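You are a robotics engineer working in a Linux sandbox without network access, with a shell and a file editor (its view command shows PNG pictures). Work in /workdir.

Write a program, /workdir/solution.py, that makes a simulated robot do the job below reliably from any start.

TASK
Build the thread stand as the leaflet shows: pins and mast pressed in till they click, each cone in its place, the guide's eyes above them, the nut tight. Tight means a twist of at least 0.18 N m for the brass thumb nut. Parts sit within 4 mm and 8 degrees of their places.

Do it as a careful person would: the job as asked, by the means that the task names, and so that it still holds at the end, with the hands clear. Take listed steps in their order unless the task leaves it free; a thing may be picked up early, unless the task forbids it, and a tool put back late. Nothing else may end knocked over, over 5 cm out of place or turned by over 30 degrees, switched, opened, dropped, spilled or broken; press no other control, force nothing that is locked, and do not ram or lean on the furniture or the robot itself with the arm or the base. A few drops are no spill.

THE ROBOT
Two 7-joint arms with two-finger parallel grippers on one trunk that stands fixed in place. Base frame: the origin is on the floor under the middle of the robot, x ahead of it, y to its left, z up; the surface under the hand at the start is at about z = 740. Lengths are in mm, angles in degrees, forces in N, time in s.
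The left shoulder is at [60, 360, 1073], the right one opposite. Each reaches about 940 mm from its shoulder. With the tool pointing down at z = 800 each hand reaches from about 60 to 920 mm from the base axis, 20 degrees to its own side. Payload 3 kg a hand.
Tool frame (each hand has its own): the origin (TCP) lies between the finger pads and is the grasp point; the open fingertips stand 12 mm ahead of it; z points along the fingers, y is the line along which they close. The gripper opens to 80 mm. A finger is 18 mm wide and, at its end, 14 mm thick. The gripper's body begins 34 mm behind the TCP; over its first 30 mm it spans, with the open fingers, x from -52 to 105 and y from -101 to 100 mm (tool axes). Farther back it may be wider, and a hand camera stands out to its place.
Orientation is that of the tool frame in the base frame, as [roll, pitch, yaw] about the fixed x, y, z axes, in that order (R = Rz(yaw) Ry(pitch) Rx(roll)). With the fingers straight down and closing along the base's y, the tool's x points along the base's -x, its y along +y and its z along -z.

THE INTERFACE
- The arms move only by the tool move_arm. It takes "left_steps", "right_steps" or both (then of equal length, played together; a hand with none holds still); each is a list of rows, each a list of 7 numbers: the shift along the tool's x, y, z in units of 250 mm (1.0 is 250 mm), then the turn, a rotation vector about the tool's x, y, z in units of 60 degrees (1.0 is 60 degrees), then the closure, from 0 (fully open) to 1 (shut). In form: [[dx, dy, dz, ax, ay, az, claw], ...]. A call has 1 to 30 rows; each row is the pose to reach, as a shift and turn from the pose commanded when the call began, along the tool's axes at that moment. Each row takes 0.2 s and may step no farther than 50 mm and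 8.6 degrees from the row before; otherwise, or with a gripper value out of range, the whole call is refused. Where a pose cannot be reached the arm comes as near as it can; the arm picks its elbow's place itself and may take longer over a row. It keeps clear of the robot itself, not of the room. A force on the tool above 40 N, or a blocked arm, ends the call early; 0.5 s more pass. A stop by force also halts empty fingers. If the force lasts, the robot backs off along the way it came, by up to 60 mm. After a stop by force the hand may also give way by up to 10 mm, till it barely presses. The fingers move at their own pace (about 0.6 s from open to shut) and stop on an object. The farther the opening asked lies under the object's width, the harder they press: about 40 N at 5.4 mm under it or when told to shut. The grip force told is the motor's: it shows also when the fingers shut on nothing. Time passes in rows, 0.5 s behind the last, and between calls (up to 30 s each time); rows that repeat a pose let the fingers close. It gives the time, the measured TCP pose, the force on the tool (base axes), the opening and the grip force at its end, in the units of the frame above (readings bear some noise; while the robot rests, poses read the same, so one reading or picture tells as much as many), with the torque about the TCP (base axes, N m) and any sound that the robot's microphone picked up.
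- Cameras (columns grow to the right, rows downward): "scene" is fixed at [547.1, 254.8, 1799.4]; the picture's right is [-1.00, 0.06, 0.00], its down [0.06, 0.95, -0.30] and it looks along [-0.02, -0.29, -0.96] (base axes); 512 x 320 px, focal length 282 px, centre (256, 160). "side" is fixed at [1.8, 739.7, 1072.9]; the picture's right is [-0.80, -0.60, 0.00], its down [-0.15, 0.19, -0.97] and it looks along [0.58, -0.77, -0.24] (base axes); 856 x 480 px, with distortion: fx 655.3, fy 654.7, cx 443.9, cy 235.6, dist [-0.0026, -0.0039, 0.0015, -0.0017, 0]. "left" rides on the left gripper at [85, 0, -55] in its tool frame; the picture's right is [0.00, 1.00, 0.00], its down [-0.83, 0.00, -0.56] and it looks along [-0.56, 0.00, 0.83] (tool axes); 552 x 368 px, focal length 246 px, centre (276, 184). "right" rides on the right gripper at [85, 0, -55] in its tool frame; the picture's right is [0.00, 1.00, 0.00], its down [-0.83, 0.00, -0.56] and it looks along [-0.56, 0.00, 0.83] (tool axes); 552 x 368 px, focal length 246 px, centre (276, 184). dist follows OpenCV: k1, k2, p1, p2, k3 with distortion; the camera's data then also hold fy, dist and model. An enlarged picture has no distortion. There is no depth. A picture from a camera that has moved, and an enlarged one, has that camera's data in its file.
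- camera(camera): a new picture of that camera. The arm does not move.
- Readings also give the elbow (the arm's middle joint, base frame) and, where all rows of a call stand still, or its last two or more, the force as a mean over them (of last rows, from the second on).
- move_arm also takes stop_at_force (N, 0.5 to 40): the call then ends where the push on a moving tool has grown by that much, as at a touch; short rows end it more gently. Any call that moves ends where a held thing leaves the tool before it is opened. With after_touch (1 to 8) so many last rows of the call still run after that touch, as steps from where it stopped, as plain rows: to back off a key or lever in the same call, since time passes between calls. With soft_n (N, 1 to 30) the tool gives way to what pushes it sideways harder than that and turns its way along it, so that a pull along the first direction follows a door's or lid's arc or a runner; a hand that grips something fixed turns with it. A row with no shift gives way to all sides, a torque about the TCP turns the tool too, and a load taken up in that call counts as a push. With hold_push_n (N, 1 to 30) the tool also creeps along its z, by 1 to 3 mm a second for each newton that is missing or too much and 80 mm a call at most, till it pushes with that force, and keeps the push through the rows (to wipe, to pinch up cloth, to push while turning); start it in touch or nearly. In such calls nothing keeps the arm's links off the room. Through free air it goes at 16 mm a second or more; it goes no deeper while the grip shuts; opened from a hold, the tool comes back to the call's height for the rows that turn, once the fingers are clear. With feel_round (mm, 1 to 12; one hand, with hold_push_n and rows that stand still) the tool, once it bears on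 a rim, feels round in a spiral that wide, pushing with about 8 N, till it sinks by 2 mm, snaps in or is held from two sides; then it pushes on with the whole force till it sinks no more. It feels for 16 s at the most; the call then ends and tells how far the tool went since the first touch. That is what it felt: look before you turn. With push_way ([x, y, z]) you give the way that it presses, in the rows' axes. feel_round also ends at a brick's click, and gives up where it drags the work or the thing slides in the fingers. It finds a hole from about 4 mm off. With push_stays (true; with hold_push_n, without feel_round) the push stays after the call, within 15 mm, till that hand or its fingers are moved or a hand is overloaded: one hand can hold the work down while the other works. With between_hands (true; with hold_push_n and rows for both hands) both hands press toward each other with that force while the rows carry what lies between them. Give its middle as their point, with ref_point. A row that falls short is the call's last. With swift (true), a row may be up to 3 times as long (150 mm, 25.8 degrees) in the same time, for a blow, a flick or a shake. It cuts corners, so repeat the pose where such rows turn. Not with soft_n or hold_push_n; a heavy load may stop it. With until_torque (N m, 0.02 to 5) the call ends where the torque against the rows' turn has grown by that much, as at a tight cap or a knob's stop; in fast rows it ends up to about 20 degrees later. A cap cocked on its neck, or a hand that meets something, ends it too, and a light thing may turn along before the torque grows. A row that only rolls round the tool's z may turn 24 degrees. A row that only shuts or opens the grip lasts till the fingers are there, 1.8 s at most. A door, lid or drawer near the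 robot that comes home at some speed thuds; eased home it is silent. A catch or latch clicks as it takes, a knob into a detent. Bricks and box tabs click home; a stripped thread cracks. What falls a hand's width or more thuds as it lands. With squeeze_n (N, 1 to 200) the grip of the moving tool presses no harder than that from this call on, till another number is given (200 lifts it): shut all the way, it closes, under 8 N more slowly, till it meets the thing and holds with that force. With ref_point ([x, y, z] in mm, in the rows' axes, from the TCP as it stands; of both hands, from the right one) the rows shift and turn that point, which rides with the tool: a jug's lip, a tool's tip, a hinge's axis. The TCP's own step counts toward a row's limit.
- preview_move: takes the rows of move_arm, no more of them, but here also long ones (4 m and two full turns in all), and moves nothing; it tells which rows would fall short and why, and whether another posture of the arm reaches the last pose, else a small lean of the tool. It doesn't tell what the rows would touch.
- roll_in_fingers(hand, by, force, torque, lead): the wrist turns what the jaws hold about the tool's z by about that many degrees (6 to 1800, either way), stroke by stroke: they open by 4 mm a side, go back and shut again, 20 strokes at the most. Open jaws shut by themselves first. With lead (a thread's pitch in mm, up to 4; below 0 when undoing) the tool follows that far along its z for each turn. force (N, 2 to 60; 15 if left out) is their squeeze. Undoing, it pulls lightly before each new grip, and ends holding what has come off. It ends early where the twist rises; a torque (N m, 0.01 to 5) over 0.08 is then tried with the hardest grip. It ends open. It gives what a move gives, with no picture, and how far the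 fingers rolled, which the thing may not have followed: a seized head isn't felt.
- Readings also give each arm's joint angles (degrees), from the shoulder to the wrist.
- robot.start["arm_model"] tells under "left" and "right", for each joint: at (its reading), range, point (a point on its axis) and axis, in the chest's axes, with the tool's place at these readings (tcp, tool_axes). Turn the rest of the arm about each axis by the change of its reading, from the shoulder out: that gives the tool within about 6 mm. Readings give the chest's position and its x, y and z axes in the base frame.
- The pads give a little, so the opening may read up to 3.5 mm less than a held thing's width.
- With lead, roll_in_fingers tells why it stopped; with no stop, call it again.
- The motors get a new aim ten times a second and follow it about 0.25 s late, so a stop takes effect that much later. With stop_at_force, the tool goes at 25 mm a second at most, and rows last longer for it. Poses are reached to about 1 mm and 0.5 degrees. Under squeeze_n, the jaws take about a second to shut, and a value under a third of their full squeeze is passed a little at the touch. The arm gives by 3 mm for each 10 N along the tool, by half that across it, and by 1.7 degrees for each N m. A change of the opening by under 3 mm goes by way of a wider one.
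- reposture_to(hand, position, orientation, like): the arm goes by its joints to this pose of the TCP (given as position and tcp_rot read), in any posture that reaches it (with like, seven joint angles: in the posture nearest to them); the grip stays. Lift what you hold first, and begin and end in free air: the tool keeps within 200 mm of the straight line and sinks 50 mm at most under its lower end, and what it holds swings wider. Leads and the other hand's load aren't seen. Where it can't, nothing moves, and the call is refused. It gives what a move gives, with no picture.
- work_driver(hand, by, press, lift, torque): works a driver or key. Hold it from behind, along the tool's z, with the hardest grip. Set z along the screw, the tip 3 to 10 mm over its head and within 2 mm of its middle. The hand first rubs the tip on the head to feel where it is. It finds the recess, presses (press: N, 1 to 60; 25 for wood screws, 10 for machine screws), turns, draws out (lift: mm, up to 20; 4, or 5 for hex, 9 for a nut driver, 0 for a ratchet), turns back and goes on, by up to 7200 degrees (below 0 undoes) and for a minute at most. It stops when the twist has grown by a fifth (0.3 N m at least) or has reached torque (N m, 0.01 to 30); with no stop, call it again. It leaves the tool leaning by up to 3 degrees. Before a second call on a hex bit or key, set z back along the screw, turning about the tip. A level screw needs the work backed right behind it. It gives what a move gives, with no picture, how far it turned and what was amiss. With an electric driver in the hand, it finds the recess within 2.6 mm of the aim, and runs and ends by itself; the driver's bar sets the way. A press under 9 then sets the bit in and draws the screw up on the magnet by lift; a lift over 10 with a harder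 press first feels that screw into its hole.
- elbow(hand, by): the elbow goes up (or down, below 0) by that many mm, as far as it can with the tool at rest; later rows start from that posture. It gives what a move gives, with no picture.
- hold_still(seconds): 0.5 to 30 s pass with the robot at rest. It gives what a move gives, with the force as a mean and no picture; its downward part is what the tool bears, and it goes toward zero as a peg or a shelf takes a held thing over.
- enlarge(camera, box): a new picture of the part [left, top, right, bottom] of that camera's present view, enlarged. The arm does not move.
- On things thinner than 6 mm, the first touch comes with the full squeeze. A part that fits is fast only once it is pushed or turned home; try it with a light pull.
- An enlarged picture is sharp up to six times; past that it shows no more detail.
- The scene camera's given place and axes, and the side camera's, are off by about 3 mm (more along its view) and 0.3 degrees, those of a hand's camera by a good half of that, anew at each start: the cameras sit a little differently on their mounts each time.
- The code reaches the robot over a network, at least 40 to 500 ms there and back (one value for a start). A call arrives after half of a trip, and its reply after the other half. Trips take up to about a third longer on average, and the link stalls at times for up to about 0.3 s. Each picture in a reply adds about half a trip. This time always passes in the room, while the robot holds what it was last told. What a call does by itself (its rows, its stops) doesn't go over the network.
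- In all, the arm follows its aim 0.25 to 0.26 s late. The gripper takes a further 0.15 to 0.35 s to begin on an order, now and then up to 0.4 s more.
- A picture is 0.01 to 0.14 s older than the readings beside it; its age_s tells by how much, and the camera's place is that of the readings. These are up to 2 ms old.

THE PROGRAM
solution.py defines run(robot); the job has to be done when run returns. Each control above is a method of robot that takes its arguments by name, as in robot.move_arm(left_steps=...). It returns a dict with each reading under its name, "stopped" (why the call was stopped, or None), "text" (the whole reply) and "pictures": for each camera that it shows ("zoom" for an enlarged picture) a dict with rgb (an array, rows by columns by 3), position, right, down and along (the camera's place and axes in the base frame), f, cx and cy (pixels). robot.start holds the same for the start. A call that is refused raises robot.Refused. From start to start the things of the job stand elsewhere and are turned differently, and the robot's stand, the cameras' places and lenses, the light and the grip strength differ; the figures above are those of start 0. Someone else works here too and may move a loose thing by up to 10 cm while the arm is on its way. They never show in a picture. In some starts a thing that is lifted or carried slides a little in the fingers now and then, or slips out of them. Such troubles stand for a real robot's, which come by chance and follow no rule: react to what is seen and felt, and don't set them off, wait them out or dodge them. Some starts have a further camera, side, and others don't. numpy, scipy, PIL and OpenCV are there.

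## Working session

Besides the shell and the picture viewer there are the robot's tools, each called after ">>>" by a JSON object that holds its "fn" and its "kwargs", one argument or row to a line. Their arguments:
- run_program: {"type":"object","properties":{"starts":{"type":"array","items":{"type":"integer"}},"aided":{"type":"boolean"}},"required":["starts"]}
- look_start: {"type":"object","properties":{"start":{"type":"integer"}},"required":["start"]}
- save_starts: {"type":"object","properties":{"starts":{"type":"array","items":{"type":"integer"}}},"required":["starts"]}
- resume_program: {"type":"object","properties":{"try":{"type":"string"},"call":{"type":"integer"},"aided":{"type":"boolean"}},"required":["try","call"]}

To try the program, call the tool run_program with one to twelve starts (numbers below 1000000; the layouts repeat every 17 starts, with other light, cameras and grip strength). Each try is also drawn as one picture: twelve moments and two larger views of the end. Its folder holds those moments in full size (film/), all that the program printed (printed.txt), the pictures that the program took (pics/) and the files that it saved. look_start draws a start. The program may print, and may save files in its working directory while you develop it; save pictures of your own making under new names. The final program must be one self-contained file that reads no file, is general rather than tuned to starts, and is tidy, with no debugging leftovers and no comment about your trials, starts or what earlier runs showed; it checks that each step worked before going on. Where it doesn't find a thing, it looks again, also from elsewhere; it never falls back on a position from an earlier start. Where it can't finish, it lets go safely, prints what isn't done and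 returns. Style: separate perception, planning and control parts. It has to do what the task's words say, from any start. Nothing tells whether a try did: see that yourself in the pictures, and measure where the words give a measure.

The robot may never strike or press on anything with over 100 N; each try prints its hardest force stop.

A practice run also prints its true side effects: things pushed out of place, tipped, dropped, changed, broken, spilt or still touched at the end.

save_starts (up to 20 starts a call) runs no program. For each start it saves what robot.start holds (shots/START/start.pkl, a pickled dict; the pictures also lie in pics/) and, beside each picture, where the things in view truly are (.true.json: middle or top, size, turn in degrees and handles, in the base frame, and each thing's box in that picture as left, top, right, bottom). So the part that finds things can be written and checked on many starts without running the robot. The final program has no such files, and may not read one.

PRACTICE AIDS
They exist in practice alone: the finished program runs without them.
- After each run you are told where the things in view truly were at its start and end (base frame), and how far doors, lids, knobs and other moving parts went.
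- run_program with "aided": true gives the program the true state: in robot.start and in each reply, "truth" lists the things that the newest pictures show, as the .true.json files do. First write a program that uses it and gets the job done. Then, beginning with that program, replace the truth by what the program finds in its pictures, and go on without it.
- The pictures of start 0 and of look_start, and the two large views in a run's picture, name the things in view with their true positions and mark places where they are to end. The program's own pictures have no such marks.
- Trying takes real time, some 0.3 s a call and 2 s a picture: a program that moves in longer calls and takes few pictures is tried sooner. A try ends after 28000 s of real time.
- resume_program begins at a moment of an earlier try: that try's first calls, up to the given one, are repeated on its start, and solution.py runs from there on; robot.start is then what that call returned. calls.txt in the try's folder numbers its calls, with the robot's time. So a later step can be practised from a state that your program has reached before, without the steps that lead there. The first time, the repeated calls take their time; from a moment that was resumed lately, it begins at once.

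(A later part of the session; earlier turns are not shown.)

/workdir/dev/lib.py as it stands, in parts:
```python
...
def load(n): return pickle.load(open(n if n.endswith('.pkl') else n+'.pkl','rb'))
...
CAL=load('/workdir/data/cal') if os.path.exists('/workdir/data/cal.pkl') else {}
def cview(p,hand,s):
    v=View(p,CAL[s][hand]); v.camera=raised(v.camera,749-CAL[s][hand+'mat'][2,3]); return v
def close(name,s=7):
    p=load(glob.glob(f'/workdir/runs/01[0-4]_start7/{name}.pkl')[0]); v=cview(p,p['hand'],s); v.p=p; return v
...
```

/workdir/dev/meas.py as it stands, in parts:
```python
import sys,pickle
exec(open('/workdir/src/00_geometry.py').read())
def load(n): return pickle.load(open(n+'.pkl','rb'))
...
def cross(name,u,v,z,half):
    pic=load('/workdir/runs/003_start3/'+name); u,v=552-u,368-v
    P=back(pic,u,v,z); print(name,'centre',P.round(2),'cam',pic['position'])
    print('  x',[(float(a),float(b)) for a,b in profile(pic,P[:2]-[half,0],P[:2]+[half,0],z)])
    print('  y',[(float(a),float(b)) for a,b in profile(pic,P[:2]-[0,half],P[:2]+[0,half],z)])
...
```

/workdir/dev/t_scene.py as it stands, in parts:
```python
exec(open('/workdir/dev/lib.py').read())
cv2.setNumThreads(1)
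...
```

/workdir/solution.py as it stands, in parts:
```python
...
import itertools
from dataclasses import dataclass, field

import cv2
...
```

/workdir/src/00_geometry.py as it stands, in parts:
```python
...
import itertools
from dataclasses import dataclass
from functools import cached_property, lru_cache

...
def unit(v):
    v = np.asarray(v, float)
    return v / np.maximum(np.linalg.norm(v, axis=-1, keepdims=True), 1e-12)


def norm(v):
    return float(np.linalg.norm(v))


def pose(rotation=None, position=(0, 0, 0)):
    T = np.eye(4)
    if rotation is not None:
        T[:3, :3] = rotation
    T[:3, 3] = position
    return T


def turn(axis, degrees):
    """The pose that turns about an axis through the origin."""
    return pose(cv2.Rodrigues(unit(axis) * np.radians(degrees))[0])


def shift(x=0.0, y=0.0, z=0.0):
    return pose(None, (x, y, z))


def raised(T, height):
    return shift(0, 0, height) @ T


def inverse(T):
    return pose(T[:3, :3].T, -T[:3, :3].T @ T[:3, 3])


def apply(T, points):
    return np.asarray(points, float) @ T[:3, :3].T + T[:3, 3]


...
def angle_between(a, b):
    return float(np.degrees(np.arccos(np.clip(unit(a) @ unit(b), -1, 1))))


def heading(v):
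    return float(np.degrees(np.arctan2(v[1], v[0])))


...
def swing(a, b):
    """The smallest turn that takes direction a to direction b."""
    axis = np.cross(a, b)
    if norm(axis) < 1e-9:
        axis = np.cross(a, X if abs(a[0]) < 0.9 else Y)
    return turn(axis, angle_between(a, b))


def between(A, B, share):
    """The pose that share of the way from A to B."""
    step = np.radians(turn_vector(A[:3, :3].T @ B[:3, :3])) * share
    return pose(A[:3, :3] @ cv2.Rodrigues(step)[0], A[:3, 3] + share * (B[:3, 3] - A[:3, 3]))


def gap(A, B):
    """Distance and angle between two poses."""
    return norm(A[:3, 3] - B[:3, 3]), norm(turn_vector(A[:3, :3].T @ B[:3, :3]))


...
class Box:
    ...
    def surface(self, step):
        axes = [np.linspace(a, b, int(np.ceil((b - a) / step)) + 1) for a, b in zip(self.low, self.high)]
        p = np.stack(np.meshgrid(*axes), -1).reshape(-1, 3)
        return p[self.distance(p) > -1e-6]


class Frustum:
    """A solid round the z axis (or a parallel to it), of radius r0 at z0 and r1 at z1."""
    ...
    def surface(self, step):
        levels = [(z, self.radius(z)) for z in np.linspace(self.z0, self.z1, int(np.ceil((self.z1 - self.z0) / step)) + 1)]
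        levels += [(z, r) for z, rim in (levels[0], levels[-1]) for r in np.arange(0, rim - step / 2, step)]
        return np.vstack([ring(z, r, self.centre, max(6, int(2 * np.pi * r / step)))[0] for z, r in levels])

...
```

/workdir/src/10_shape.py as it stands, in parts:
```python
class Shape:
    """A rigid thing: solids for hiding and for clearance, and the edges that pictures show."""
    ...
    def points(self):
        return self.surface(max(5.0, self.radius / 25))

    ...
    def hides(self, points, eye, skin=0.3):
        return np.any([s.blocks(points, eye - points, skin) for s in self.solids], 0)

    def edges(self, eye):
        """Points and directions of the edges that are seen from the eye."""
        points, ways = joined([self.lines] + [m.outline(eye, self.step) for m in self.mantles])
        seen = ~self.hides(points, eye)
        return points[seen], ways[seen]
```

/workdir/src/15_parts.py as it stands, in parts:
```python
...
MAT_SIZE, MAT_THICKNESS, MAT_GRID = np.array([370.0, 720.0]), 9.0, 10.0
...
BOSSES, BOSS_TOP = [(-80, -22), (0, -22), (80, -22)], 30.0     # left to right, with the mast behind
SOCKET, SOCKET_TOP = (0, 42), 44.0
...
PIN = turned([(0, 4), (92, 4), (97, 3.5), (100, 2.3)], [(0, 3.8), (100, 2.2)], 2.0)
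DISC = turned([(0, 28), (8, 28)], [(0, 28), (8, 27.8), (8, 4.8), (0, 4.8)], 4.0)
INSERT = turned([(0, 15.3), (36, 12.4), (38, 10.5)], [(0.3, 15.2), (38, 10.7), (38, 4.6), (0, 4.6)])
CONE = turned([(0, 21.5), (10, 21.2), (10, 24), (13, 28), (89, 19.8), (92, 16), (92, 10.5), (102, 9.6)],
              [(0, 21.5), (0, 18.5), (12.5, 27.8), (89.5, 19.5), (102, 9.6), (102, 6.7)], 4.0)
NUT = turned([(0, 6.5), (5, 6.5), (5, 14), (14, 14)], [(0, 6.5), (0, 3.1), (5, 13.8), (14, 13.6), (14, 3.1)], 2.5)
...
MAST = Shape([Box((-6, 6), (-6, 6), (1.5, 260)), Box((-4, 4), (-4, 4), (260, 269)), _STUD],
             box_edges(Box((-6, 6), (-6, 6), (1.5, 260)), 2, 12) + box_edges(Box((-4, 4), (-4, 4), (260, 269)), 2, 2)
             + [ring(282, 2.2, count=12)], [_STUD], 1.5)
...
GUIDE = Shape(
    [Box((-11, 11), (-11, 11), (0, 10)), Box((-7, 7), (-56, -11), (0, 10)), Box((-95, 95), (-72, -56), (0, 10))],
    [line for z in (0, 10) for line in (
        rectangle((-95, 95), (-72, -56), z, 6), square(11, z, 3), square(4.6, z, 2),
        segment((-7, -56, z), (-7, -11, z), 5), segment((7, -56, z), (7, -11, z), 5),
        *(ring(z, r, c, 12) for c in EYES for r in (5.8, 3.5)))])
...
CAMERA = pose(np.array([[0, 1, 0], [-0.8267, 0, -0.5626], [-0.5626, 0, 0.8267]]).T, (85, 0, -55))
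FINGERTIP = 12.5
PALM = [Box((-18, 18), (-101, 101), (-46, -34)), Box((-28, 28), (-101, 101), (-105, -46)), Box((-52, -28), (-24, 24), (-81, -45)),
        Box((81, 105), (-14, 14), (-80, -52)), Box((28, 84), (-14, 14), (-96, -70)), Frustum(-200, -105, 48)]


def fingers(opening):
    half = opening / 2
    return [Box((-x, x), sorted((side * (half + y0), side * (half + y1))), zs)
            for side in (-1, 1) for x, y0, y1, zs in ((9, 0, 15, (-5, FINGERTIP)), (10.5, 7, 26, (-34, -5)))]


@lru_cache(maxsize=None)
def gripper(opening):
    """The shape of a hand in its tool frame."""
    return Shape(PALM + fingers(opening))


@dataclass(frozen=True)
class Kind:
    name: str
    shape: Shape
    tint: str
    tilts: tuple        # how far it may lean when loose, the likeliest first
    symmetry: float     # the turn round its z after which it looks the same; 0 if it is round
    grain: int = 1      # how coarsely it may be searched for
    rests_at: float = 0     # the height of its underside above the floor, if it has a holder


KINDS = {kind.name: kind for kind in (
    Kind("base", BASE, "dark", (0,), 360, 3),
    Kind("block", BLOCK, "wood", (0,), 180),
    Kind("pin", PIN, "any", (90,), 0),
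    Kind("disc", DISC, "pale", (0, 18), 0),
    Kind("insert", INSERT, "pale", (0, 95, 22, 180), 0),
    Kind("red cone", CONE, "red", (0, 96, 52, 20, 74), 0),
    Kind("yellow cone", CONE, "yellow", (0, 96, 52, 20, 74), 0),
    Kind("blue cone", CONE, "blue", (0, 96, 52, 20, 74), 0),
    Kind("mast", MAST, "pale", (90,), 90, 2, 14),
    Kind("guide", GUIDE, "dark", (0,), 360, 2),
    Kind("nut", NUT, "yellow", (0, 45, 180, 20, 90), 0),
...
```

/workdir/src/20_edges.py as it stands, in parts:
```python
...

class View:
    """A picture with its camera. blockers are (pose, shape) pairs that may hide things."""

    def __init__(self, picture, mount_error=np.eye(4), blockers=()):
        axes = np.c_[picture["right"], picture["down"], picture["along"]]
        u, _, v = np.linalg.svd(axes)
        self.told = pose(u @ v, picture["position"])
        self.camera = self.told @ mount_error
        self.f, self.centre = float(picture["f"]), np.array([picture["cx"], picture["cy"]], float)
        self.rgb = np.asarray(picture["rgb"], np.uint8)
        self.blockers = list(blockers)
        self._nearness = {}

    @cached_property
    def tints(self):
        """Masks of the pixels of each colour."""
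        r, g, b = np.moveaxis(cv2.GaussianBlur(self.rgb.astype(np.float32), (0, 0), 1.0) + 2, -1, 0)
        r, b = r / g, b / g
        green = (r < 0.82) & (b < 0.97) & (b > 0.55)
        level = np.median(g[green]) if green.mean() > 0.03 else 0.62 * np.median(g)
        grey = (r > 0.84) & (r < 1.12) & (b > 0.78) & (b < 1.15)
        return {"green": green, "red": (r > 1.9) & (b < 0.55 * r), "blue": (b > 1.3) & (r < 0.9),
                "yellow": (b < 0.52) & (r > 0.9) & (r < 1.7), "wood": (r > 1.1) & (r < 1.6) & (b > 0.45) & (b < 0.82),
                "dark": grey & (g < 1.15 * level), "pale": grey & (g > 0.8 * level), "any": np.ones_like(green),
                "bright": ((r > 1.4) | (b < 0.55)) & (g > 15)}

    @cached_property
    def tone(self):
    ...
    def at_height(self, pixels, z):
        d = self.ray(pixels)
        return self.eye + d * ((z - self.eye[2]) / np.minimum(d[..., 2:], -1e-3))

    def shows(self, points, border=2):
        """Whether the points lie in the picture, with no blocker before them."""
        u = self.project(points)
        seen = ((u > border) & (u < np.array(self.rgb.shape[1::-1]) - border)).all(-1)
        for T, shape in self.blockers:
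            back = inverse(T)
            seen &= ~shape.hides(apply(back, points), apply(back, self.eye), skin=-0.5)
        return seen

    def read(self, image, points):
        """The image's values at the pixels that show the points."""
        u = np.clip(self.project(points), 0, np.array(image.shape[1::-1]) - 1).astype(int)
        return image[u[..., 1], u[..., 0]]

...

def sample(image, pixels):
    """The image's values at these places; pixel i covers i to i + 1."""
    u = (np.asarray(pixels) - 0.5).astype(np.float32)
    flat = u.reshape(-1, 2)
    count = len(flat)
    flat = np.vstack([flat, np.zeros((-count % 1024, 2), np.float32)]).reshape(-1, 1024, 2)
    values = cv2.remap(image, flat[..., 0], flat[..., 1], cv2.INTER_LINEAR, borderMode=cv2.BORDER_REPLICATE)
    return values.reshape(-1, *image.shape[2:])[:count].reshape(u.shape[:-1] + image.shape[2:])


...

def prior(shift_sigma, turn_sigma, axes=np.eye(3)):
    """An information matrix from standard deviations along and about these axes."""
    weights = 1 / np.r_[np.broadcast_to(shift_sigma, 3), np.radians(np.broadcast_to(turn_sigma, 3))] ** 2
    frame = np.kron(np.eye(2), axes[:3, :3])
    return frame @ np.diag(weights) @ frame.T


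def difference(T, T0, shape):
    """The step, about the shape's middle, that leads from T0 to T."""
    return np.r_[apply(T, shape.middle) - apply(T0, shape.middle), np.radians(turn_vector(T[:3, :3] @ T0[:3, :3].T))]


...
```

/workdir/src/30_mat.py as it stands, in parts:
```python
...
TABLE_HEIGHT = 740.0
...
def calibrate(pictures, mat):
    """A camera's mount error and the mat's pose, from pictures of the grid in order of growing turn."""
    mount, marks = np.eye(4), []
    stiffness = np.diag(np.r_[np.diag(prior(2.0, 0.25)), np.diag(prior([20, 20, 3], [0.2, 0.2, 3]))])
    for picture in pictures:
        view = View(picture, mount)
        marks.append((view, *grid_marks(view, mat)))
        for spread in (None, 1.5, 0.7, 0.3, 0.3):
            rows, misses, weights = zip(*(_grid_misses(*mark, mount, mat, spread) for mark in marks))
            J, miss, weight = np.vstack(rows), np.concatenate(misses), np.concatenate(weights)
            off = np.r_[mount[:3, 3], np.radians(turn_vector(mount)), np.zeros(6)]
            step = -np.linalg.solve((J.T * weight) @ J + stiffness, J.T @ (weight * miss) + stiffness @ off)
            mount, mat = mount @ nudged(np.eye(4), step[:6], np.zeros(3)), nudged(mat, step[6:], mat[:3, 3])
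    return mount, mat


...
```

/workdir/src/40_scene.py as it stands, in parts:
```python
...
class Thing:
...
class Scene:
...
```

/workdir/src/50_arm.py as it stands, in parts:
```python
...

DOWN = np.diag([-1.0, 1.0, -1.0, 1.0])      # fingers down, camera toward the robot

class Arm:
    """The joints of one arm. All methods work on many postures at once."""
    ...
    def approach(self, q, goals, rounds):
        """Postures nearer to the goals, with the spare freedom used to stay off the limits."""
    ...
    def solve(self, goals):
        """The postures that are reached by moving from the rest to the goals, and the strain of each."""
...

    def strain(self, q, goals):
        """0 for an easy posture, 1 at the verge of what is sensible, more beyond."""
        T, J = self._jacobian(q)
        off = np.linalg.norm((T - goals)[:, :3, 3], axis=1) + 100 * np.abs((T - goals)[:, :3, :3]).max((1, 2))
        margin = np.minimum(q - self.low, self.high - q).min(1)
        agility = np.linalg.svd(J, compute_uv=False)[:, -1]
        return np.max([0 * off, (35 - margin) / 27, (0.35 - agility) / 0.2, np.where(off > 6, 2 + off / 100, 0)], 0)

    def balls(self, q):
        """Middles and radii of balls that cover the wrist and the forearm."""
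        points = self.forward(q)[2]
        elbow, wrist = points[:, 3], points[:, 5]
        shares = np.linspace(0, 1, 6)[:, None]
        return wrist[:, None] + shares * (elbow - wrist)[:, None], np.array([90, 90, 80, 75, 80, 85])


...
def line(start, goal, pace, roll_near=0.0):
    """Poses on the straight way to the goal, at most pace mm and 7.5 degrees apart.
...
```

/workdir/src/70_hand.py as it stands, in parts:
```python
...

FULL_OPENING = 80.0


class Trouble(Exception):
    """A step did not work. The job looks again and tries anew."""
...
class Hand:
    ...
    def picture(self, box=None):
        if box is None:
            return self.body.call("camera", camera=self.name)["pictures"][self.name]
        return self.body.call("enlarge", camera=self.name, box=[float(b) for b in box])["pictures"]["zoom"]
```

```bash
cd /workdir
python3 - <<'E'
p='/workdir/src/20_edges.py'; s=open(p).read()
a=s.index("class View:"); b=s.index("    @cached_property\n    def tints")
s=s[:a]+'''@dataclass
class Calibration:
    """What a camera's pictures need to be corrected by."""
    mount: np.ndarray = field(default_factory=lambda: np.eye(4))    # on the camera's side
    frame: np.ndarray = field(default_factory=lambda: np.eye(4))    # on the base's side
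    level: float = 100.0                                            # how bright the mat's green is


class View:
    """A picture with its camera. blockers are (pose, shape) pairs that may hide things."""

    def __init__(self, picture, calibration=Calibration(), blockers=()):
        axes = np.c_[picture["right"], picture["down"], picture["along"]]
        u, _, v = np.linalg.svd(axes)
        self.told = pose(u @ v, picture["position"])
        self.camera, self.level = calibration.frame @ self.told @ calibration.mount, calibration.level
        self.f, self.centre = float(picture["f"]), np.array([picture["cx"], picture["cy"]], float)
        self.rgb = np.asarray(picture["rgb"], np.uint8)
        self.blockers = list(blockers)
        self._nearness = {}

'''+s[b:]
s=s.replace("        level = np.median(g[green]) if green.mean() > 0.03 else 0.62 * np.median(g)\n","")
s=s.replace("grey & (g < 1.15 * level), \"pale\": grey & (g > 0.8 * level)","grey & (g < 1.25 * self.level), \"pale\": grey & (g > 0.7 * self.level)")
s=s.replace('''        for T, shape in self.blockers:
            back = inverse(T)
            seen &= ~shape.hides(apply(back, points), apply(back, self.eye), skin=-0.5)
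        return seen
''','''        return seen & unhidden(points, self.eye, self.blockers)
''')
s=s.replace('''def sample(image''','''def unhidden(points, eye, blockers):
    seen = np.ones(np.shape(points)[:-1], bool)
    for T, shape in blockers:
        middle, lines = apply(T, shape.middle) - eye, points - eye
        share = np.clip(lines @ middle / (lines * lines).sum(-1), 0, 1)
        close = seen & (np.linalg.norm(share[..., None] * lines - middle, axis=-1) < shape.radius)
        if close.any():
            back = inverse(T)
            seen[close] = ~shape.hides(apply(back, points[close]), apply(back, eye), skin=-0.3)
    return seen


def sample(image''')
a=s.index("def prior("); b=s.index("def difference")
s=s[:a]+'''def prior(shift_sigma, turn_sigma, axes=np.eye(3), lever=(0, 0, 0)):
    """An information matrix from standard deviations along and about these axes.

    The shift is that of the point which lies by lever off the shape's middle.
    """
    weights = 1 / np.r_[np.broadcast_to(shift_sigma, 3), np.radians(np.broadcast_to(turn_sigma, 3))] ** 2
    change = np.kron(np.eye(2), axes[:3, :3].T) @ at_lever(lever)
    return change.T @ np.diag(weights) @ change


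def at_lever(lever):
    """The matrix that tells a shift and turn for a point that lies by lever off the pivot."""
    return np.block([[np.eye(3), np.cross(lever, np.eye(3))], [np.zeros((3, 3)), np.eye(3)]])


'''+s[b:]
open(p,'w').write(s)
p='/workdir/src/00_geometry.py'; s=open(p).read()
s=s.replace("import dataclass\n","import dataclass, field\n")
s=s.replace('''def inverse(T):''','''def at_height(T, z):
    return raised(T, z - T[2, 3])


def inverse(T):''')
s=s.replace('''def between(A''','''def aligned(T, axis):
    """The pose, turned about its origin so that its z lies along the axis."""
    return pose((swing(T[:3, 2], axis) @ T)[:3, :3], T[:3, 3])


def between(A''')
open(p,'w').write(s)
p='/workdir/src/30_mat.py'; s=open(p).read()
s=s.replace('''    """A camera's mount error and the mat's pose, from pictures of the grid in order of growing turn."""''','''    """A hand camera's calibration, from pictures of the grid in order of growing turn."""''')
s=s.replace("view = View(picture, mount)","view = View(picture, Calibration(mount))")
s=s.replace("    return mount, mat\n","""    greens = np.concatenate([view.rgb[view.tints["green"], 1] for view, _, _ in marks])
    return Calibration(mount, shift(0, 0, TABLE_HEIGHT + MAT_THICKNESS - mat[2, 3]), float(np.median(greens)))
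""")
open(p,'w').write(s)
p='/workdir/src/15_parts.py'; s=open(p).read()
s=s.replace("Frustum(-200, -105, 48)]","Frustum(-260, -105, 50)]")
s=s.replace('''PALM = [Box((-18''','''PALM = Shape([Box((-18''').replace("        Box((81, 105)","              Box((81, 105)").replace("Frustum(-260, -105, 50)]","Frustum(-260, -105, 50)])")
a=s.index("def fingers("); b=s.index("@dataclass(frozen=True)")
s=s[:a]+'''@lru_cache(maxsize=None)
def fingers(opening):
    half = opening / 2
    return Shape([Box((-x, x), sorted((side * (half + y0), side * (half + y1))), zs)
                  for side in (-1, 1) for x, y0, y1, zs in ((9, 0, 15, (-5, FINGERTIP)), (10.5, 7, 26, (-34, -5)))])


'''+s[b:]
s=s.replace("@dataclass(frozen=True)\nclass Kind","@dataclass(frozen=True, eq=False)\nclass Kind")
open(p,'w').write(s)
p='/workdir/dev/lib.py'; s=open(p).read()
a=s.index("def cview"); b=s.index("def close")
s=s[:a]+'''@lru_cache(None)
def ccal(s,hand):
    V=[View(v['pic']) for v in load(f'/workdir/data/survey{s}')['views'] if v['hand']==hand]
    return Calibration(CAL[s][hand],shift(0,0,749-CAL[s][hand+'mat'][2,3]),np.median(np.concatenate([v.rgb[v.tints['green'],1] for v in V])))
def cview(p,hand,s): return View(p,ccal(s,hand))
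'''+s[b:]
open(p,'w').write(s)
E
python3 - <<'E'
exec(open('/workdir/dev/lib.py').read())
w=np.array([0,0,.01]); lev=np.array([100.,0,0]); print(at_lever(lev)@np.r_[0,0,0,w], np.cross(w,lev))
E
cat > src/55_room.py <<'E'


# ======================================================================================
# Planning: keeping clear of things
# ======================================================================================

FAR = 40.0                      # clearances are not told apart beyond this
ZONE = np.array([560.0, 630.0])     # how far behind and beside the mat's middle the room is free


class Room:
    """What a hand has to keep clear of: points of things, the floor and the walls."""

    def __init__(self, floor, clouds):
        self.floor = floor
        self.points = np.vstack([np.full((1, 3), 1e5), *clouds]).astype(np.float32)
        self.tree = cKDTree(self.points)

    @classmethod
    def of(cls, scene, but=(), more=()):
        clouds = [apply(thing.T, thing.shape.points) for thing in scene.things if thing not in but]
        return cls(scene.floor, [scene.clutter, *clouds, *more])

    def to_things(self, shape, poses):
        """The least distance from the shape to any thing, for each pose."""
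        low, high = shape.points.min(0) - FAR, shape.points.max(0) + FAR
        distances = np.full(len(poses), FAR)
        for i, T in enumerate(poses):
            near = self.points[((self.points - apply(T, shape.middle).astype(np.float32)) ** 2).sum(1) < (shape.radius + FAR) ** 2]
            near = (near - T[:3, 3]) @ T[:3, :3]
            near = near[((near > low) & (near < high)).all(1)]
            if len(near):
                distances[i] = min(shape.distance(near).min(), FAR)
        return distances

    def to_floor(self, shape, poses):
        """The least height of the shape above the floor, or its distance to a wall, for each pose."""
        poses = np.asarray(poses)
        points = shape.corners @ poses[:, :3, :3].transpose(0, 2, 1) + poses[:, None, :3, 3]
        return np.minimum(points[..., 2] - self.floor.height(points, 2.0), self._to_walls(points)).min(1)

    def _to_walls(self, points):
        x, y, _ = np.moveaxis(points - self.floor.mat[:3, 3], -1, 0)
        return np.minimum(ZONE[0] - x, ZONE[1] + y)

    def to_arm(self, arm, postures):
        """The least distance from the forearm to anything, for each posture."""
        middles, radii = arm.balls(postures)
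        distances = np.minimum(self.tree.query(middles, distance_upper_bound=150)[0], self._to_walls(middles) + 20)
        return (np.minimum(distances, middles[..., 2] - TABLE_HEIGHT) - radii).min(1)

    def to_hand(self, poses, opening):
        return np.minimum(self.to_things(PALM, poses) - 2, self.to_things(fingers(round(opening)), poses))


def arm_cloud(arm, posture, tool, opening):
    """Points on a hand and its forearm."""
    middles, radii = arm.balls(posture[None])
    ball = unit(Box((-1, 1), (-1, 1), (-1, 1)).surface(0.35))
    return np.vstack([apply(tool, PALM.points), apply(tool, fingers(round(opening)).points), *(m + r * ball for m, r in zip(middles[0], radii))])


@dataclass
class Load:
    thing: Thing
    held: np.ndarray        # its pose in the tool frame


def route(arm, posture, start, goal, room, opening, load=None, margin=22.0):
    """Poses that lead up from the start, across at the lowest free height, and down to the goal.

    Gives them with their least clearance, which is the margin or more if any route has that.
    """
    final = arm.solve([goal])[0][0]
    roll = arm.roll_sign * (final[6] - posture[6])

    def clearances(poses):
        shapes = [(PALM, poses), (fingers(round(opening)), poses)] + ([(load.thing.shape, [T @ load.held for T in poses])] if load else [])
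        return np.min([np.minimum(room.to_things(*s), room.to_floor(*s)) for s in shapes], 0)

    def crossings(height):
        a, b = at_height(start, height), at_height(goal, height)
        yield line(a, b, 45, roll)
        for x in (-110, -10):
            via = line(a, b, 45, roll)
            bow = np.sin(np.linspace(0, np.pi, len(via) + 1)[1:]) * (room.floor.mat[0, 3] + x - (a[0, 3] + b[0, 3]) / 2)
            yield [shift(offset) @ T for offset, T in zip(bow, via)]

    ends = np.minimum(clearances([start, goal]) - 3, margin)
    best = (-np.inf, [])
    lowest = max(start[2, 3], goal[2, 3])
    for height in np.arange(lowest, max(lowest + 50, 1260), 35):
        up, down = line(start, at_height(start, height), 40), line(at_height(goal, height), goal, 40)
        shortfall = min((clearances(up) - ends[0]).min(), (clearances(down) - ends[1]).min(), 0)
        for across in crossings(height):
            clear = min(clearances(across).min(), margin + shortfall)
            if clear > best[0]:
                poses = filled([start] + up + across + down)
                postures = arm.follow(posture, poses)
                if arm.strain(postures, np.array(poses)).max() < 2:
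                    clear = min(clear, room.to_arm(arm, postures).min() + 10)
                    best = max(best, (clear, poses), key=lambda b: b[0])
            if best[0] >= margin:
                return best
    return best


def filled(poses):
    """The poses after the first, with more between those that lie over a row apart and without repeats."""
    return [T for A, B in zip(poses, poses[1:]) if sum(gap(A, B)) > 0.01 for T in line(A, B, 46)] or poses[-1:]


def looking_at(target, azimuth, slant, distance, above_axis=0.0):
    """The tool pose whose camera looks at the target along that azimuth and slant from the vertical."""
    T = turn(Z, azimuth) @ DOWN @ turn(Y, 34.2 - slant + above_axis)
    way = apply(turn(Z, azimuth), [np.sin(np.radians(slant)), 0, -np.cos(np.radians(slant))])
    T[:3, 3] = target - distance * way - T[:3, :3] @ CAMERA[:3, 3]
    return T


def sight(eye, target, subjects, blockers, reach=30.0):
    """The least share, over the subjects, of their edges round the target that can be seen from the eye."""
    shares = []
    for thing in subjects:
        points = apply(thing.T, thing.shape.edges(apply(inverse(thing.T), eye))[0])
        distances = np.linalg.norm(points - target, axis=1)
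        points = points[distances < distances.min(initial=1e3) + reach]
        others = [b for b in blockers if b[1] is not thing.shape or b[0] is not thing.T]
        shares.append(unhidden(points, eye, others).sum() / (len(points) + 1))
    return 0.7 * min(shares) + 0.3 * np.mean(shares)


def viewpoints(arm, now, target, subjects, blockers, room, eyes, slants=(50, 65, 80)):
    """Tool poses from which a free hand sees the subjects at the target, the best first.

    It is better to look from another side than the eyes that have looked already.
    """
    poses = [now] + [looking_at(target, azimuth, slant, distance, 18 if slant > 40 else 5)
                     for azimuth in range(0, 360, 20) for slant in slants for distance in (280, 370)]
    postures, strains = arm.solve(poses)
    rated = []
    for T, posture, strain in zip(poses, postures, strains):
        camera = T @ CAMERA
        x, y, depth = apply(inverse(camera), target)
        if strain > 0.9 or not (abs(x) < 0.7 * depth and -0.55 * depth < y < 0.15 * depth and depth < 400):
            continue
        clear = min(room.to_hand([T], FULL_OPENING)[0], room.to_floor(PALM, [T])[0], room.to_arm(arm, posture[None])[0] + 10)
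        if clear > 25:
            eye = camera[:3, 3]
            apart = min([np.sin(np.radians(angle_between(eye - target, other - target))) for other in eyes], default=1)
            effort = 0.3 * strain + (FAR - clear) / 100 + depth / 1500 + (0.12 + gap(T, now)[0] / 4000) * (T is not now)
            rated.append((effort - 1.5 * sight(eye, target, subjects, blockers) - 0.9 * apart, T))
    return [T for _, T in sorted(rated, key=lambda r: r[0])]
E
cat > src/60_grasps.py <<'E'


# ======================================================================================
# Planning: how to take a part from where it lies to where it belongs
# ======================================================================================

SPARE = 14.0        # how much wider than a part the fingers open
HOVER = 55.0        # how far above a grasp the hand stops to look


@dataclass(eq=False)
class Grasp:
    T: np.ndarray       # the tool's pose in the part's frame
    cost: float
    width: float = 0.0
    pitch: float = 0.0


@dataclass(eq=False)
class Seat:
    """Where a part is to end, relative to the base."""
    T: np.ndarray
    depth: float = 0.0          # how far the part goes down from its first touch
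    slide: float = 0.0          # how far it may slide down by itself
    host: Thing = None          # what it goes into or onto


@dataclass(eq=False)
class Plan:
    hand: object
    grasp: Grasp
    part: np.ndarray            # the part's pose, turned round its axis to suit the grasp
    way_out: np.ndarray         # a shift that frees the part before it is lifted
    goal: np.ndarray            # its pose at the end, turned likewise
    slide: float
    cost: float


def _axial(height, pitch, back=0.0, cost=0.0, aside=0.0):
    return Grasp(shift(aside, 0, height) @ DOWN @ turn(Y, pitch) @ shift(0, 0, -back), cost + back / 30, pitch=pitch)


def _tip_drop(pitch):
    """How far the lowest corner of a finger lies under the TCP."""
    return FINGERTIP * np.cos(np.radians(pitch)) + 9 * abs(np.sin(np.radians(pitch)))


@lru_cache(maxsize=None)
def grasps(kind):
    """The grasps that suit a kind of part, the best first."""
    both = lambda *pitches: [sign * p for p in pitches for sign in (1, -1)]
    if kind.shape is PIN:
        options = [_axial(82, 0)] + [_axial(80, p, 9.6 + (90 - abs(p)) / 6, 0.5) for p in both(90, 80)]
    elif kind.shape is DISC:
        options = [_axial(_tip_drop(p) + low, p, 0, c + low / 5, 3 * (p > 30)) for low in (1, 2.5) for p, c in ((40, 0), (46, 0.1), (0, 0), (20, 0.1))]
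    elif kind.shape is INSERT:
        options = [_axial(h, p, b, abs(p) / 200 + abs(h - 25) / 50) for h in (20, 25, 30) for p in [0] + both(20, 35, 50, 65, 80, 95) for b in (0, 4)]
    elif kind.shape is CONE:
        options = [_axial(h, p, b, abs(p) / 200) for h in (50, 58, 66, 74, 82) for p in [0] + both(20, 35, 50, 65, 80, 96) for b in (0, 5)]
    elif kind.shape is MAST:
        options = [_axial(h, p, b, abs(abs(p) - 90) / 200 + abs(h - 170) / 200) for h in (140, 170, 205) for p in both(50, 70, 90) + [110] for b in (3.5, 7.5)]
    elif kind.shape is GUIDE:
        options = [_axial(_tip_drop(p) + 1, p, 0, abs(p) / 60) for p in [0] + both(20, 35)]
        options = [Grasp(shift(0, -40) @ turn(Z, yaw) @ g.T, g.cost + extra) for g in options for yaw, extra in ((-90, 0), (90, 0.15))]
    else:
        options = [_axial(15.5, 0), _axial(17.5, 0, cost=0.2)] + [_axial(9.5, p, b, 0.2) for p in both(25, 45, 65, 90) for b in (4, 7)]
    for grasp in options:
        x, y, z = apply(inverse(grasp.T), kind.shape.surface(2.0)).T
        grasp.width = 2 * np.abs(y[(np.abs(x) < 9) & (z > -5) & (z < FINGERTIP)]).max(initial=0)
    clear = lambda g: PALM.distance(apply(inverse(g.T), kind.shape.points)).min() > 4
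    return sorted((g for g in options if g.width and clear(g)), key=lambda g: g.cost)


def spins(kind):
    return [turn(Z, angle) for angle in np.arange(0, 360, kind.symmetry or 15)]


def upright_spin(thing):
    """The thing's pose; a round one is turned so that its x lies in the upright plane through its axis."""
    T = thing.T
    if thing.kind.symmetry or abs(T[2, 2]) > 0.999:
        return T
    y = unit(np.cross(Z, T[:3, 2]))
    return pose(np.c_[np.cross(y, T[:3, 2]), y, T[:3, 2]], T[:3, 3])


def ways_out(thing, room):
    """Shifts after which the thing can be lifted straight up, the shortest first."""
    def clearance(way):
        return room.to_things(thing.shape, [shift(*way) @ raised(thing.T, h) for h in (0, 6, 12, 20, 30, 45, 60)]).min()

    wanted = min(room.to_things(thing.shape, [thing.T])[0] - 1.5, 2)
    if clearance(np.zeros(3)) >= wanted:
        return [np.zeros(3)]
    ways = [apply(turn(Z, angle), [length, 0, 2]) for length in (20, 35, 55) for angle in range(0, 360, 45)]
    passable = lambda way: room.to_things(thing.shape, [shift(*way * s) @ thing.T for s in (0.3, 0.6)]).min() >= min(wanted, 0)
    return [way for way in ways if clearance(way) >= 3 and passable(way)][:4] or [np.zeros(3)]


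def crowding(clearance):
    return np.where(clearance < 2, np.inf, 1.2 * np.exp((2 - clearance) / 6))


def reach_costs(hand, poses, room):
    postures, strains = hand.arm.solve(poses)
    lean = np.degrees(np.arccos(np.clip(-np.asarray(poses)[:, 2, 2], -1, 1)))
    costs = strains + lean / 250 + np.abs(postures[:, 6] - hand.arm.rest[6]) / 700 + crowding(room.to_arm(hand.arm, postures) / 2)
    return np.where(strains > 1, np.inf, costs)


def _cheapest(hand, poses, room, extra_cost, limit):
    """Cost, index and details of the best of the tool poses; extra_cost gives the rest of a pose's cost and the details."""
    best = (limit, None, None)
    if len(poses):
        costs = reach_costs(hand, poses, room)
        for i in np.argsort(costs):
            if costs[i] >= best[0]:
                break
            extra, details = extra_cost(i)
            if costs[i] + extra < best[0]:
                best = (costs[i] + extra, i, details)
    return best


def _off_floor(room, poses, opening):
    return (room.to_floor(fingers(round(opening)), poses) > 0.5) & (room.to_floor(PALM, poses) > 5)


def plan_transfer(hands, scene, thing, goals, seat=None, suits=lambda grasp: True):
    """The cheapest way to take the thing to one of the goals, or None."""
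    host = seat.host if seat and seat.host.kind.name != "base" else None
    pick_room, place_room = Room.of(scene, but=[thing]), Room.of(scene, but=[thing, host])
    itself = Room(scene.floor, [apply(thing.T, thing.shape.points)])
    its_host = Room(scene.floor, [apply(host.T, host.shape.surface(2.0))] if host else [])
    exits = ways_out(thing, pick_room)
    parts = np.array([upright_spin(thing) @ spin for spin in spins(thing.kind)])
    ends = np.array([goal @ spin for goal in goals for spin in spins(thing.kind)])
    levels = np.array([0, 6, 12, 18, 24, 34, 46, 60, 80, 105])
    levels = levels[levels <= (seat.depth if seat else 0) + 46]
    best = None
    for grasp in filter(suits, grasps(thing.kind)):
        opening = min(grasp.width + SPARE, FULL_OPENING)
        lever = apply(grasp.T, [0, 0, 3]) - thing.shape.middle
        cost = grasp.cost + norm((thing.T[:3, :3] @ lever)[:2]) / 60 * (thing.shape is CONE)
        picks = parts[_off_floor(pick_room, parts @ grasp.T, opening)]

        def pick_cost(i):
            path = [raised(picks[i] @ grasp.T, h) for h in (0, 10, 22, 36, HOVER)]
            if itself.to_hand(path, opening).min() < 1.5:
                return np.inf, None
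            clear = pick_room.to_hand(path, opening).min()
            outs = [pick_room.to_hand([shift(*way) @ T for T in path], grasp.width).min() if way.any() else FAR for way in exits]
            return crowding(min(clear, max(outs))), exits[int(np.argmax(outs))]

        def place_cost(i):
            path = [raised(ends[i] @ grasp.T, h) for h in levels]
            clear = np.where(_off_floor(place_room, path, opening) & (its_host.to_things(PALM, path) > 3), place_room.to_hand(path, opening), 0)
            costs = crowding(np.minimum.accumulate(clear[::-1])[::-1]) + np.where(levels <= (seat.slide if seat else 0), levels / 40, np.inf)
            return costs.min(), levels[costs.argmin()]

        for hand in hands:
            limit = (best.cost if best else 8.0) - cost
            first, pick, way_out = _cheapest(hand, picks @ grasp.T, pick_room, pick_cost, limit)
            if pick is not None:
                second, place, slide = _cheapest(hand, ends @ grasp.T, place_room, place_cost, limit - first)
                if place is not None:
                    best = Plan(hand, grasp, picks[pick], way_out, ends[place], slide, cost + first + second)
    return best


def free_spots(scene, thing, count=3):
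    """Upright poses on the mat, with much room round them and not far from the thing."""
    places = scene.floor.places(25.0)
    places = places[scene.floor.height(places, -45) == scene.floor.mat[2, 3]]
    points = Room.of(scene, but=[thing]).points
    room = np.minimum(cKDTree(points[:, :2]).query(places[:, :2])[0], 100)
    merit = room - np.linalg.norm(places - thing.middle, axis=1) / 12
    spots = []
    for i in np.argsort(-merit):
        if room[i] > thing.shape.points[:, 0].max() + 15 and len(spots) < count and all(norm(places[i] - s[:3, 3]) > 70 for s in spots):
            spots.append(shift(*places[i]))
    return spots
E
python3 - <<'E'
p='/workdir/src/10_shape.py'; s=open(p).read()
s=s.replace('''    @cached_property
    def core(self):''','''    @cached_property
    def corners(self):
        """Few points, which include the outermost."""
        return np.vstack([s.surface(1e3 if isinstance(s, Box) else 12.0) for s in self.solids])

    @cached_property
    def core(self):''').replace("self.surface(max(5.0, self.radius / 25))","self.surface(max(4.0, self.radius / 25))")
open(p,'w').write(s)
p='/workdir/src/50_arm.py'; s=open(p).read()
s=s.replace('''    def strain(self''','''    def follow(self, posture, poses):
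        """The postures on the way from this one through the poses."""
        postures = [posture[None]]
        for T in poses:
            postures.append(self.approach(postures[-1], T[None], 3))
        return np.vstack(postures[1:])

    def strain(self''')
s=s.replace("DOWN = np.diag","FULL_OPENING = 80.0\nDOWN = np.diag")
open(p,'w').write(s)
p='/workdir/src/70_hand.py'; s=open(p).read()
s=s.replace("FULL_OPENING = 80.0\n\n\n","\n")
open(p,'w').write(s)
E
cat > dev/t_plan.py <<'E'
exec(open('/workdir/dev/lib.py').read())
from types import SimpleNamespace as NS
def scene_of(s):
    mat,things,cl=load(f'/workdir/data/scene{s}'); sc=Scene(mat); sc.things=[Thing(KINDS[n],T) for n,T in things]; sc.clutter=cl
    st=load(f'/workdir/data/survey{s}')['start']
    hands=[NS(name=n,arm=Arm(st['arm_model'][n],pose(np.array(st['chest axes']).T,st['chest position']))) for n in ('left','right')]
    return sc,hands
if __name__=='__main__':
  for s in map(int,sys.argv[1:]):
    sc,hands=scene_of(s); base=sc.all('base')[0]; pins=sc.all('pin'); mast=sc.all('mast')[0]; t0=time.time()
    steps=[(p,Seat(shift(*b,18),12,0,base)) for p,b in zip(pins,BOSSES)]
    steps+=[(t,Seat(shift(*b,30),88,24,p)) for t,p,b in zip(sc.all('disc'),pins,BOSSES)]
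    steps+=[(t,Seat(shift(*b,38),80,24,p)) for t,p,b in zip(sc.all('insert'),pins,BOSSES)]
    steps+=[(sc.all(c+' cone')[0],Seat(shift(*b,38),80,18,p)) for c,p,b in zip(('red','yellow','blue'),pins,BOSSES)]
    steps+=[(mast,Seat(shift(*SOCKET,18),26,0,base)),(sc.all('guide')[0],Seat(shift(*SOCKET,278),22,0,mast)),(sc.all('nut')[0],Seat(shift(*SOCKET,296),4,0,mast))]
    out=[]
    def d(p,t):
        if p is None: return 'NONE'
        G=p.part@p.grasp.T; E=p.goal@p.grasp.T
        return f"{p.hand.name[0]}{p.cost:.1f} p{p.grasp.pitch:.0f}"+(f"h{p.grasp.T[2,3]:.0f}" if t.shape in (CONE,MAST) else '')+(f" s{p.slide}" if p.slide else '')+(' out' if p.way_out.any() else '')+(f" az{heading(E[:3,2]):.0f}" if t.shape is MAST else '')
    for t,seat in steps:
        suits=(lambda g:g.pitch==0) if t.shape is NUT else (lambda g:True)
        p=plan_transfer(hands,sc,t,[base.T@seat.T],seat,suits); o=t.kind.name[:3]+' '+d(p,t)
        if p is None or p.cost>3:
            p2=plan_transfer(hands,sc,t,[raised(g,1) for g in free_spots(sc,t)]); o+=' VIA '+d(p2,t)
            if p2: t.T=p2.goal; o+=' > '+d(plan_transfer(hands,sc,t,[base.T@seat.T],seat,suits),t)
        t.T=base.T@seat.T; out.append(o)
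    print(s,f'{time.time()-t0:.0f}s',' | '.join(out),flush=True)
E
export OMP_NUM_THREADS=1 OPENBLAS_NUM_THREADS=1; python3 dev/t_plan.py 0 > /tmp/a.txt 2>&1 & python3 dev/t_plan.py 1 > /tmp/b.txt 2>&1; wait; cat /tmp/a.txt /tmp/b.txt
```

```text
[0.   1.   0.   0.   0.   0.01] [0. 1. 0.]
0 97s pin l0.2 p0 | pin l0.2 p0 | pin l0.0 p0 | dis r1.0 p40 | dis l1.8 p46 s18 | dis l1.1 p40 out | ins r0.8 p0 s18 | ins r1.3 p50 | ins r0.8 p35 | red l0.0 p0h82 | yel l1.8 p65h68 | blu r0.1 p0h82 | mas r0.6 p90h170 az90 | gui l0.2 p0 | nut l0.5 p0
1 78s pin l0.1 p0 | pin l0.2 p0 | pin l0.1 p0 | dis l1.0 p46 | dis l2.0 p46 s18 | dis NONE VIA l0.3 p0 > l0.9 p40 | ins r0.9 p35 | ins r0.7 p0 s18 | ins r1.8 p65 | red NONE VIA NONE | yel r0.1 p0h82 | blu l0.3 p0h82 | mas r0.6 p90h170 az95 | gui l0.4 p0 | nut r0.4 p0
```

```bash
cd /workdir; cat > dev/t_plan2.py <<'E'
__name__='x'; exec(open('/workdir/dev/t_plan.py').read())
sc,hands=scene_of(int(sys.argv[1])); t=sc.all(sys.argv[2])[int(sys.argv[3])]
print(t.T)
room=Room.of(sc,but=[t]); itself=Room(sc.floor,[apply(t.T,t.shape.points)])
rows=[]
for g in grasps(t.kind):
    op=g.width+SPARE; parts=np.array([upright_spin(t)@s for s in spins(t.kind)]); ok=_off_floor(room,parts@g.T,op)
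    for i in np.flatnonzero(ok):
        G=parts[i]@g.T; path=[raised(G,h) for h in (0,10,22,36,55)]
        q,st=hands[1].arm.solve([G])
        rows.append((room.to_hand(path,op).min(),g.pitch,g.T[2,3],g.cost,i*15,itself.to_hand(path,op).min(),st[0],room.to_arm(hands[1].arm,q)[0]))
for r in sorted(rows,reverse=True)[:14]: print(np.array(r))
c=sc.clutter; H=np.zeros((130,190))
for p in c:
    i,j=int((1050-p[0])/8),int((750-p[1])/8)
    if 0<=i<130 and 0<=j<190: H[i,j]=max(H[i,j],p[2]-740)
for i in range(20,52): print(1050-8*i,''.join(' ' if h==0 else str(min(9,int(h/10))) for h in H[i,125:175]))
E
python3 dev/t_plan2.py 1 "red cone" 0
```

```text
[[  -0.      1.     -0.03  617.95]
 [   0.08   -0.03   -1.   -349.87]
 [  -1.     -0.01   -0.08  767.71]
 [   0.      0.      0.      1.  ]]
[ -3.3   96.    49.48   0.65 195.     4.5    0.45 109.11]
[ -3.3  -96.    49.48   0.65  15.     4.5    0.42  59.46]
[ -4.13  96.    57.48   0.65 195.     4.3    0.44 103.57]
[ -4.13 -96.    57.48   0.65  15.     4.3    0.42 114.99]
[ -6.94  80.    50.87   0.57 195.     4.83   0.59  85.57]
[ -6.94 -80.    50.87   0.57  15.     4.83   0.68 112.89]
[ -7.17  96.    81.48   0.65 195.     4.56   0.41  86.94]
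[ -7.17 -96.    81.48   0.65  15.     4.56   0.42 109.52]
[ -7.29  80.    82.87   0.57 195.     4.62   0.55  75.96]
[ -7.29 -80.    82.87   0.57  15.     4.62   0.61 101.49]
[ -7.31  96.    65.48   0.65 195.     4.31   0.43  98.03]
[ -7.31 -96.    65.48   0.65  15.     4.31   0.42 114.39]
[ -7.39 -80.    74.87   0.57  15.     5.09   0.63 104.96]
[ -7.39  80.    74.87   0.57 195.     5.09   0.56  78.36]
890                                                   
882                                                   
874                             11                    
866                      0     2220                   
858                   00111113333210                  
850                  012222224444320                  
842                  22333333555532100                
834                  23444445666643220                
826                  456666667776543210               
818                 2566666688887654320               
810                 2678888899998665420               
802                  78999999999976652                
794                  99999999999987652                
786                  99999999999998752                
778                   9999999999999852                
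770                   999999999999974                 
762                   999999999999974                 
754                   9999999999999                   
746                   9999999999999                   
738                  29999999999999                   
730                  3999999999999                    
722                  5999999999992                    
714                  699999999997                     
706                   99999999993                     
698                       999999                      
690                                                   
682                                                   
674                                                   
666                                                   
658                                                   
650                                                   
642                                                   
```

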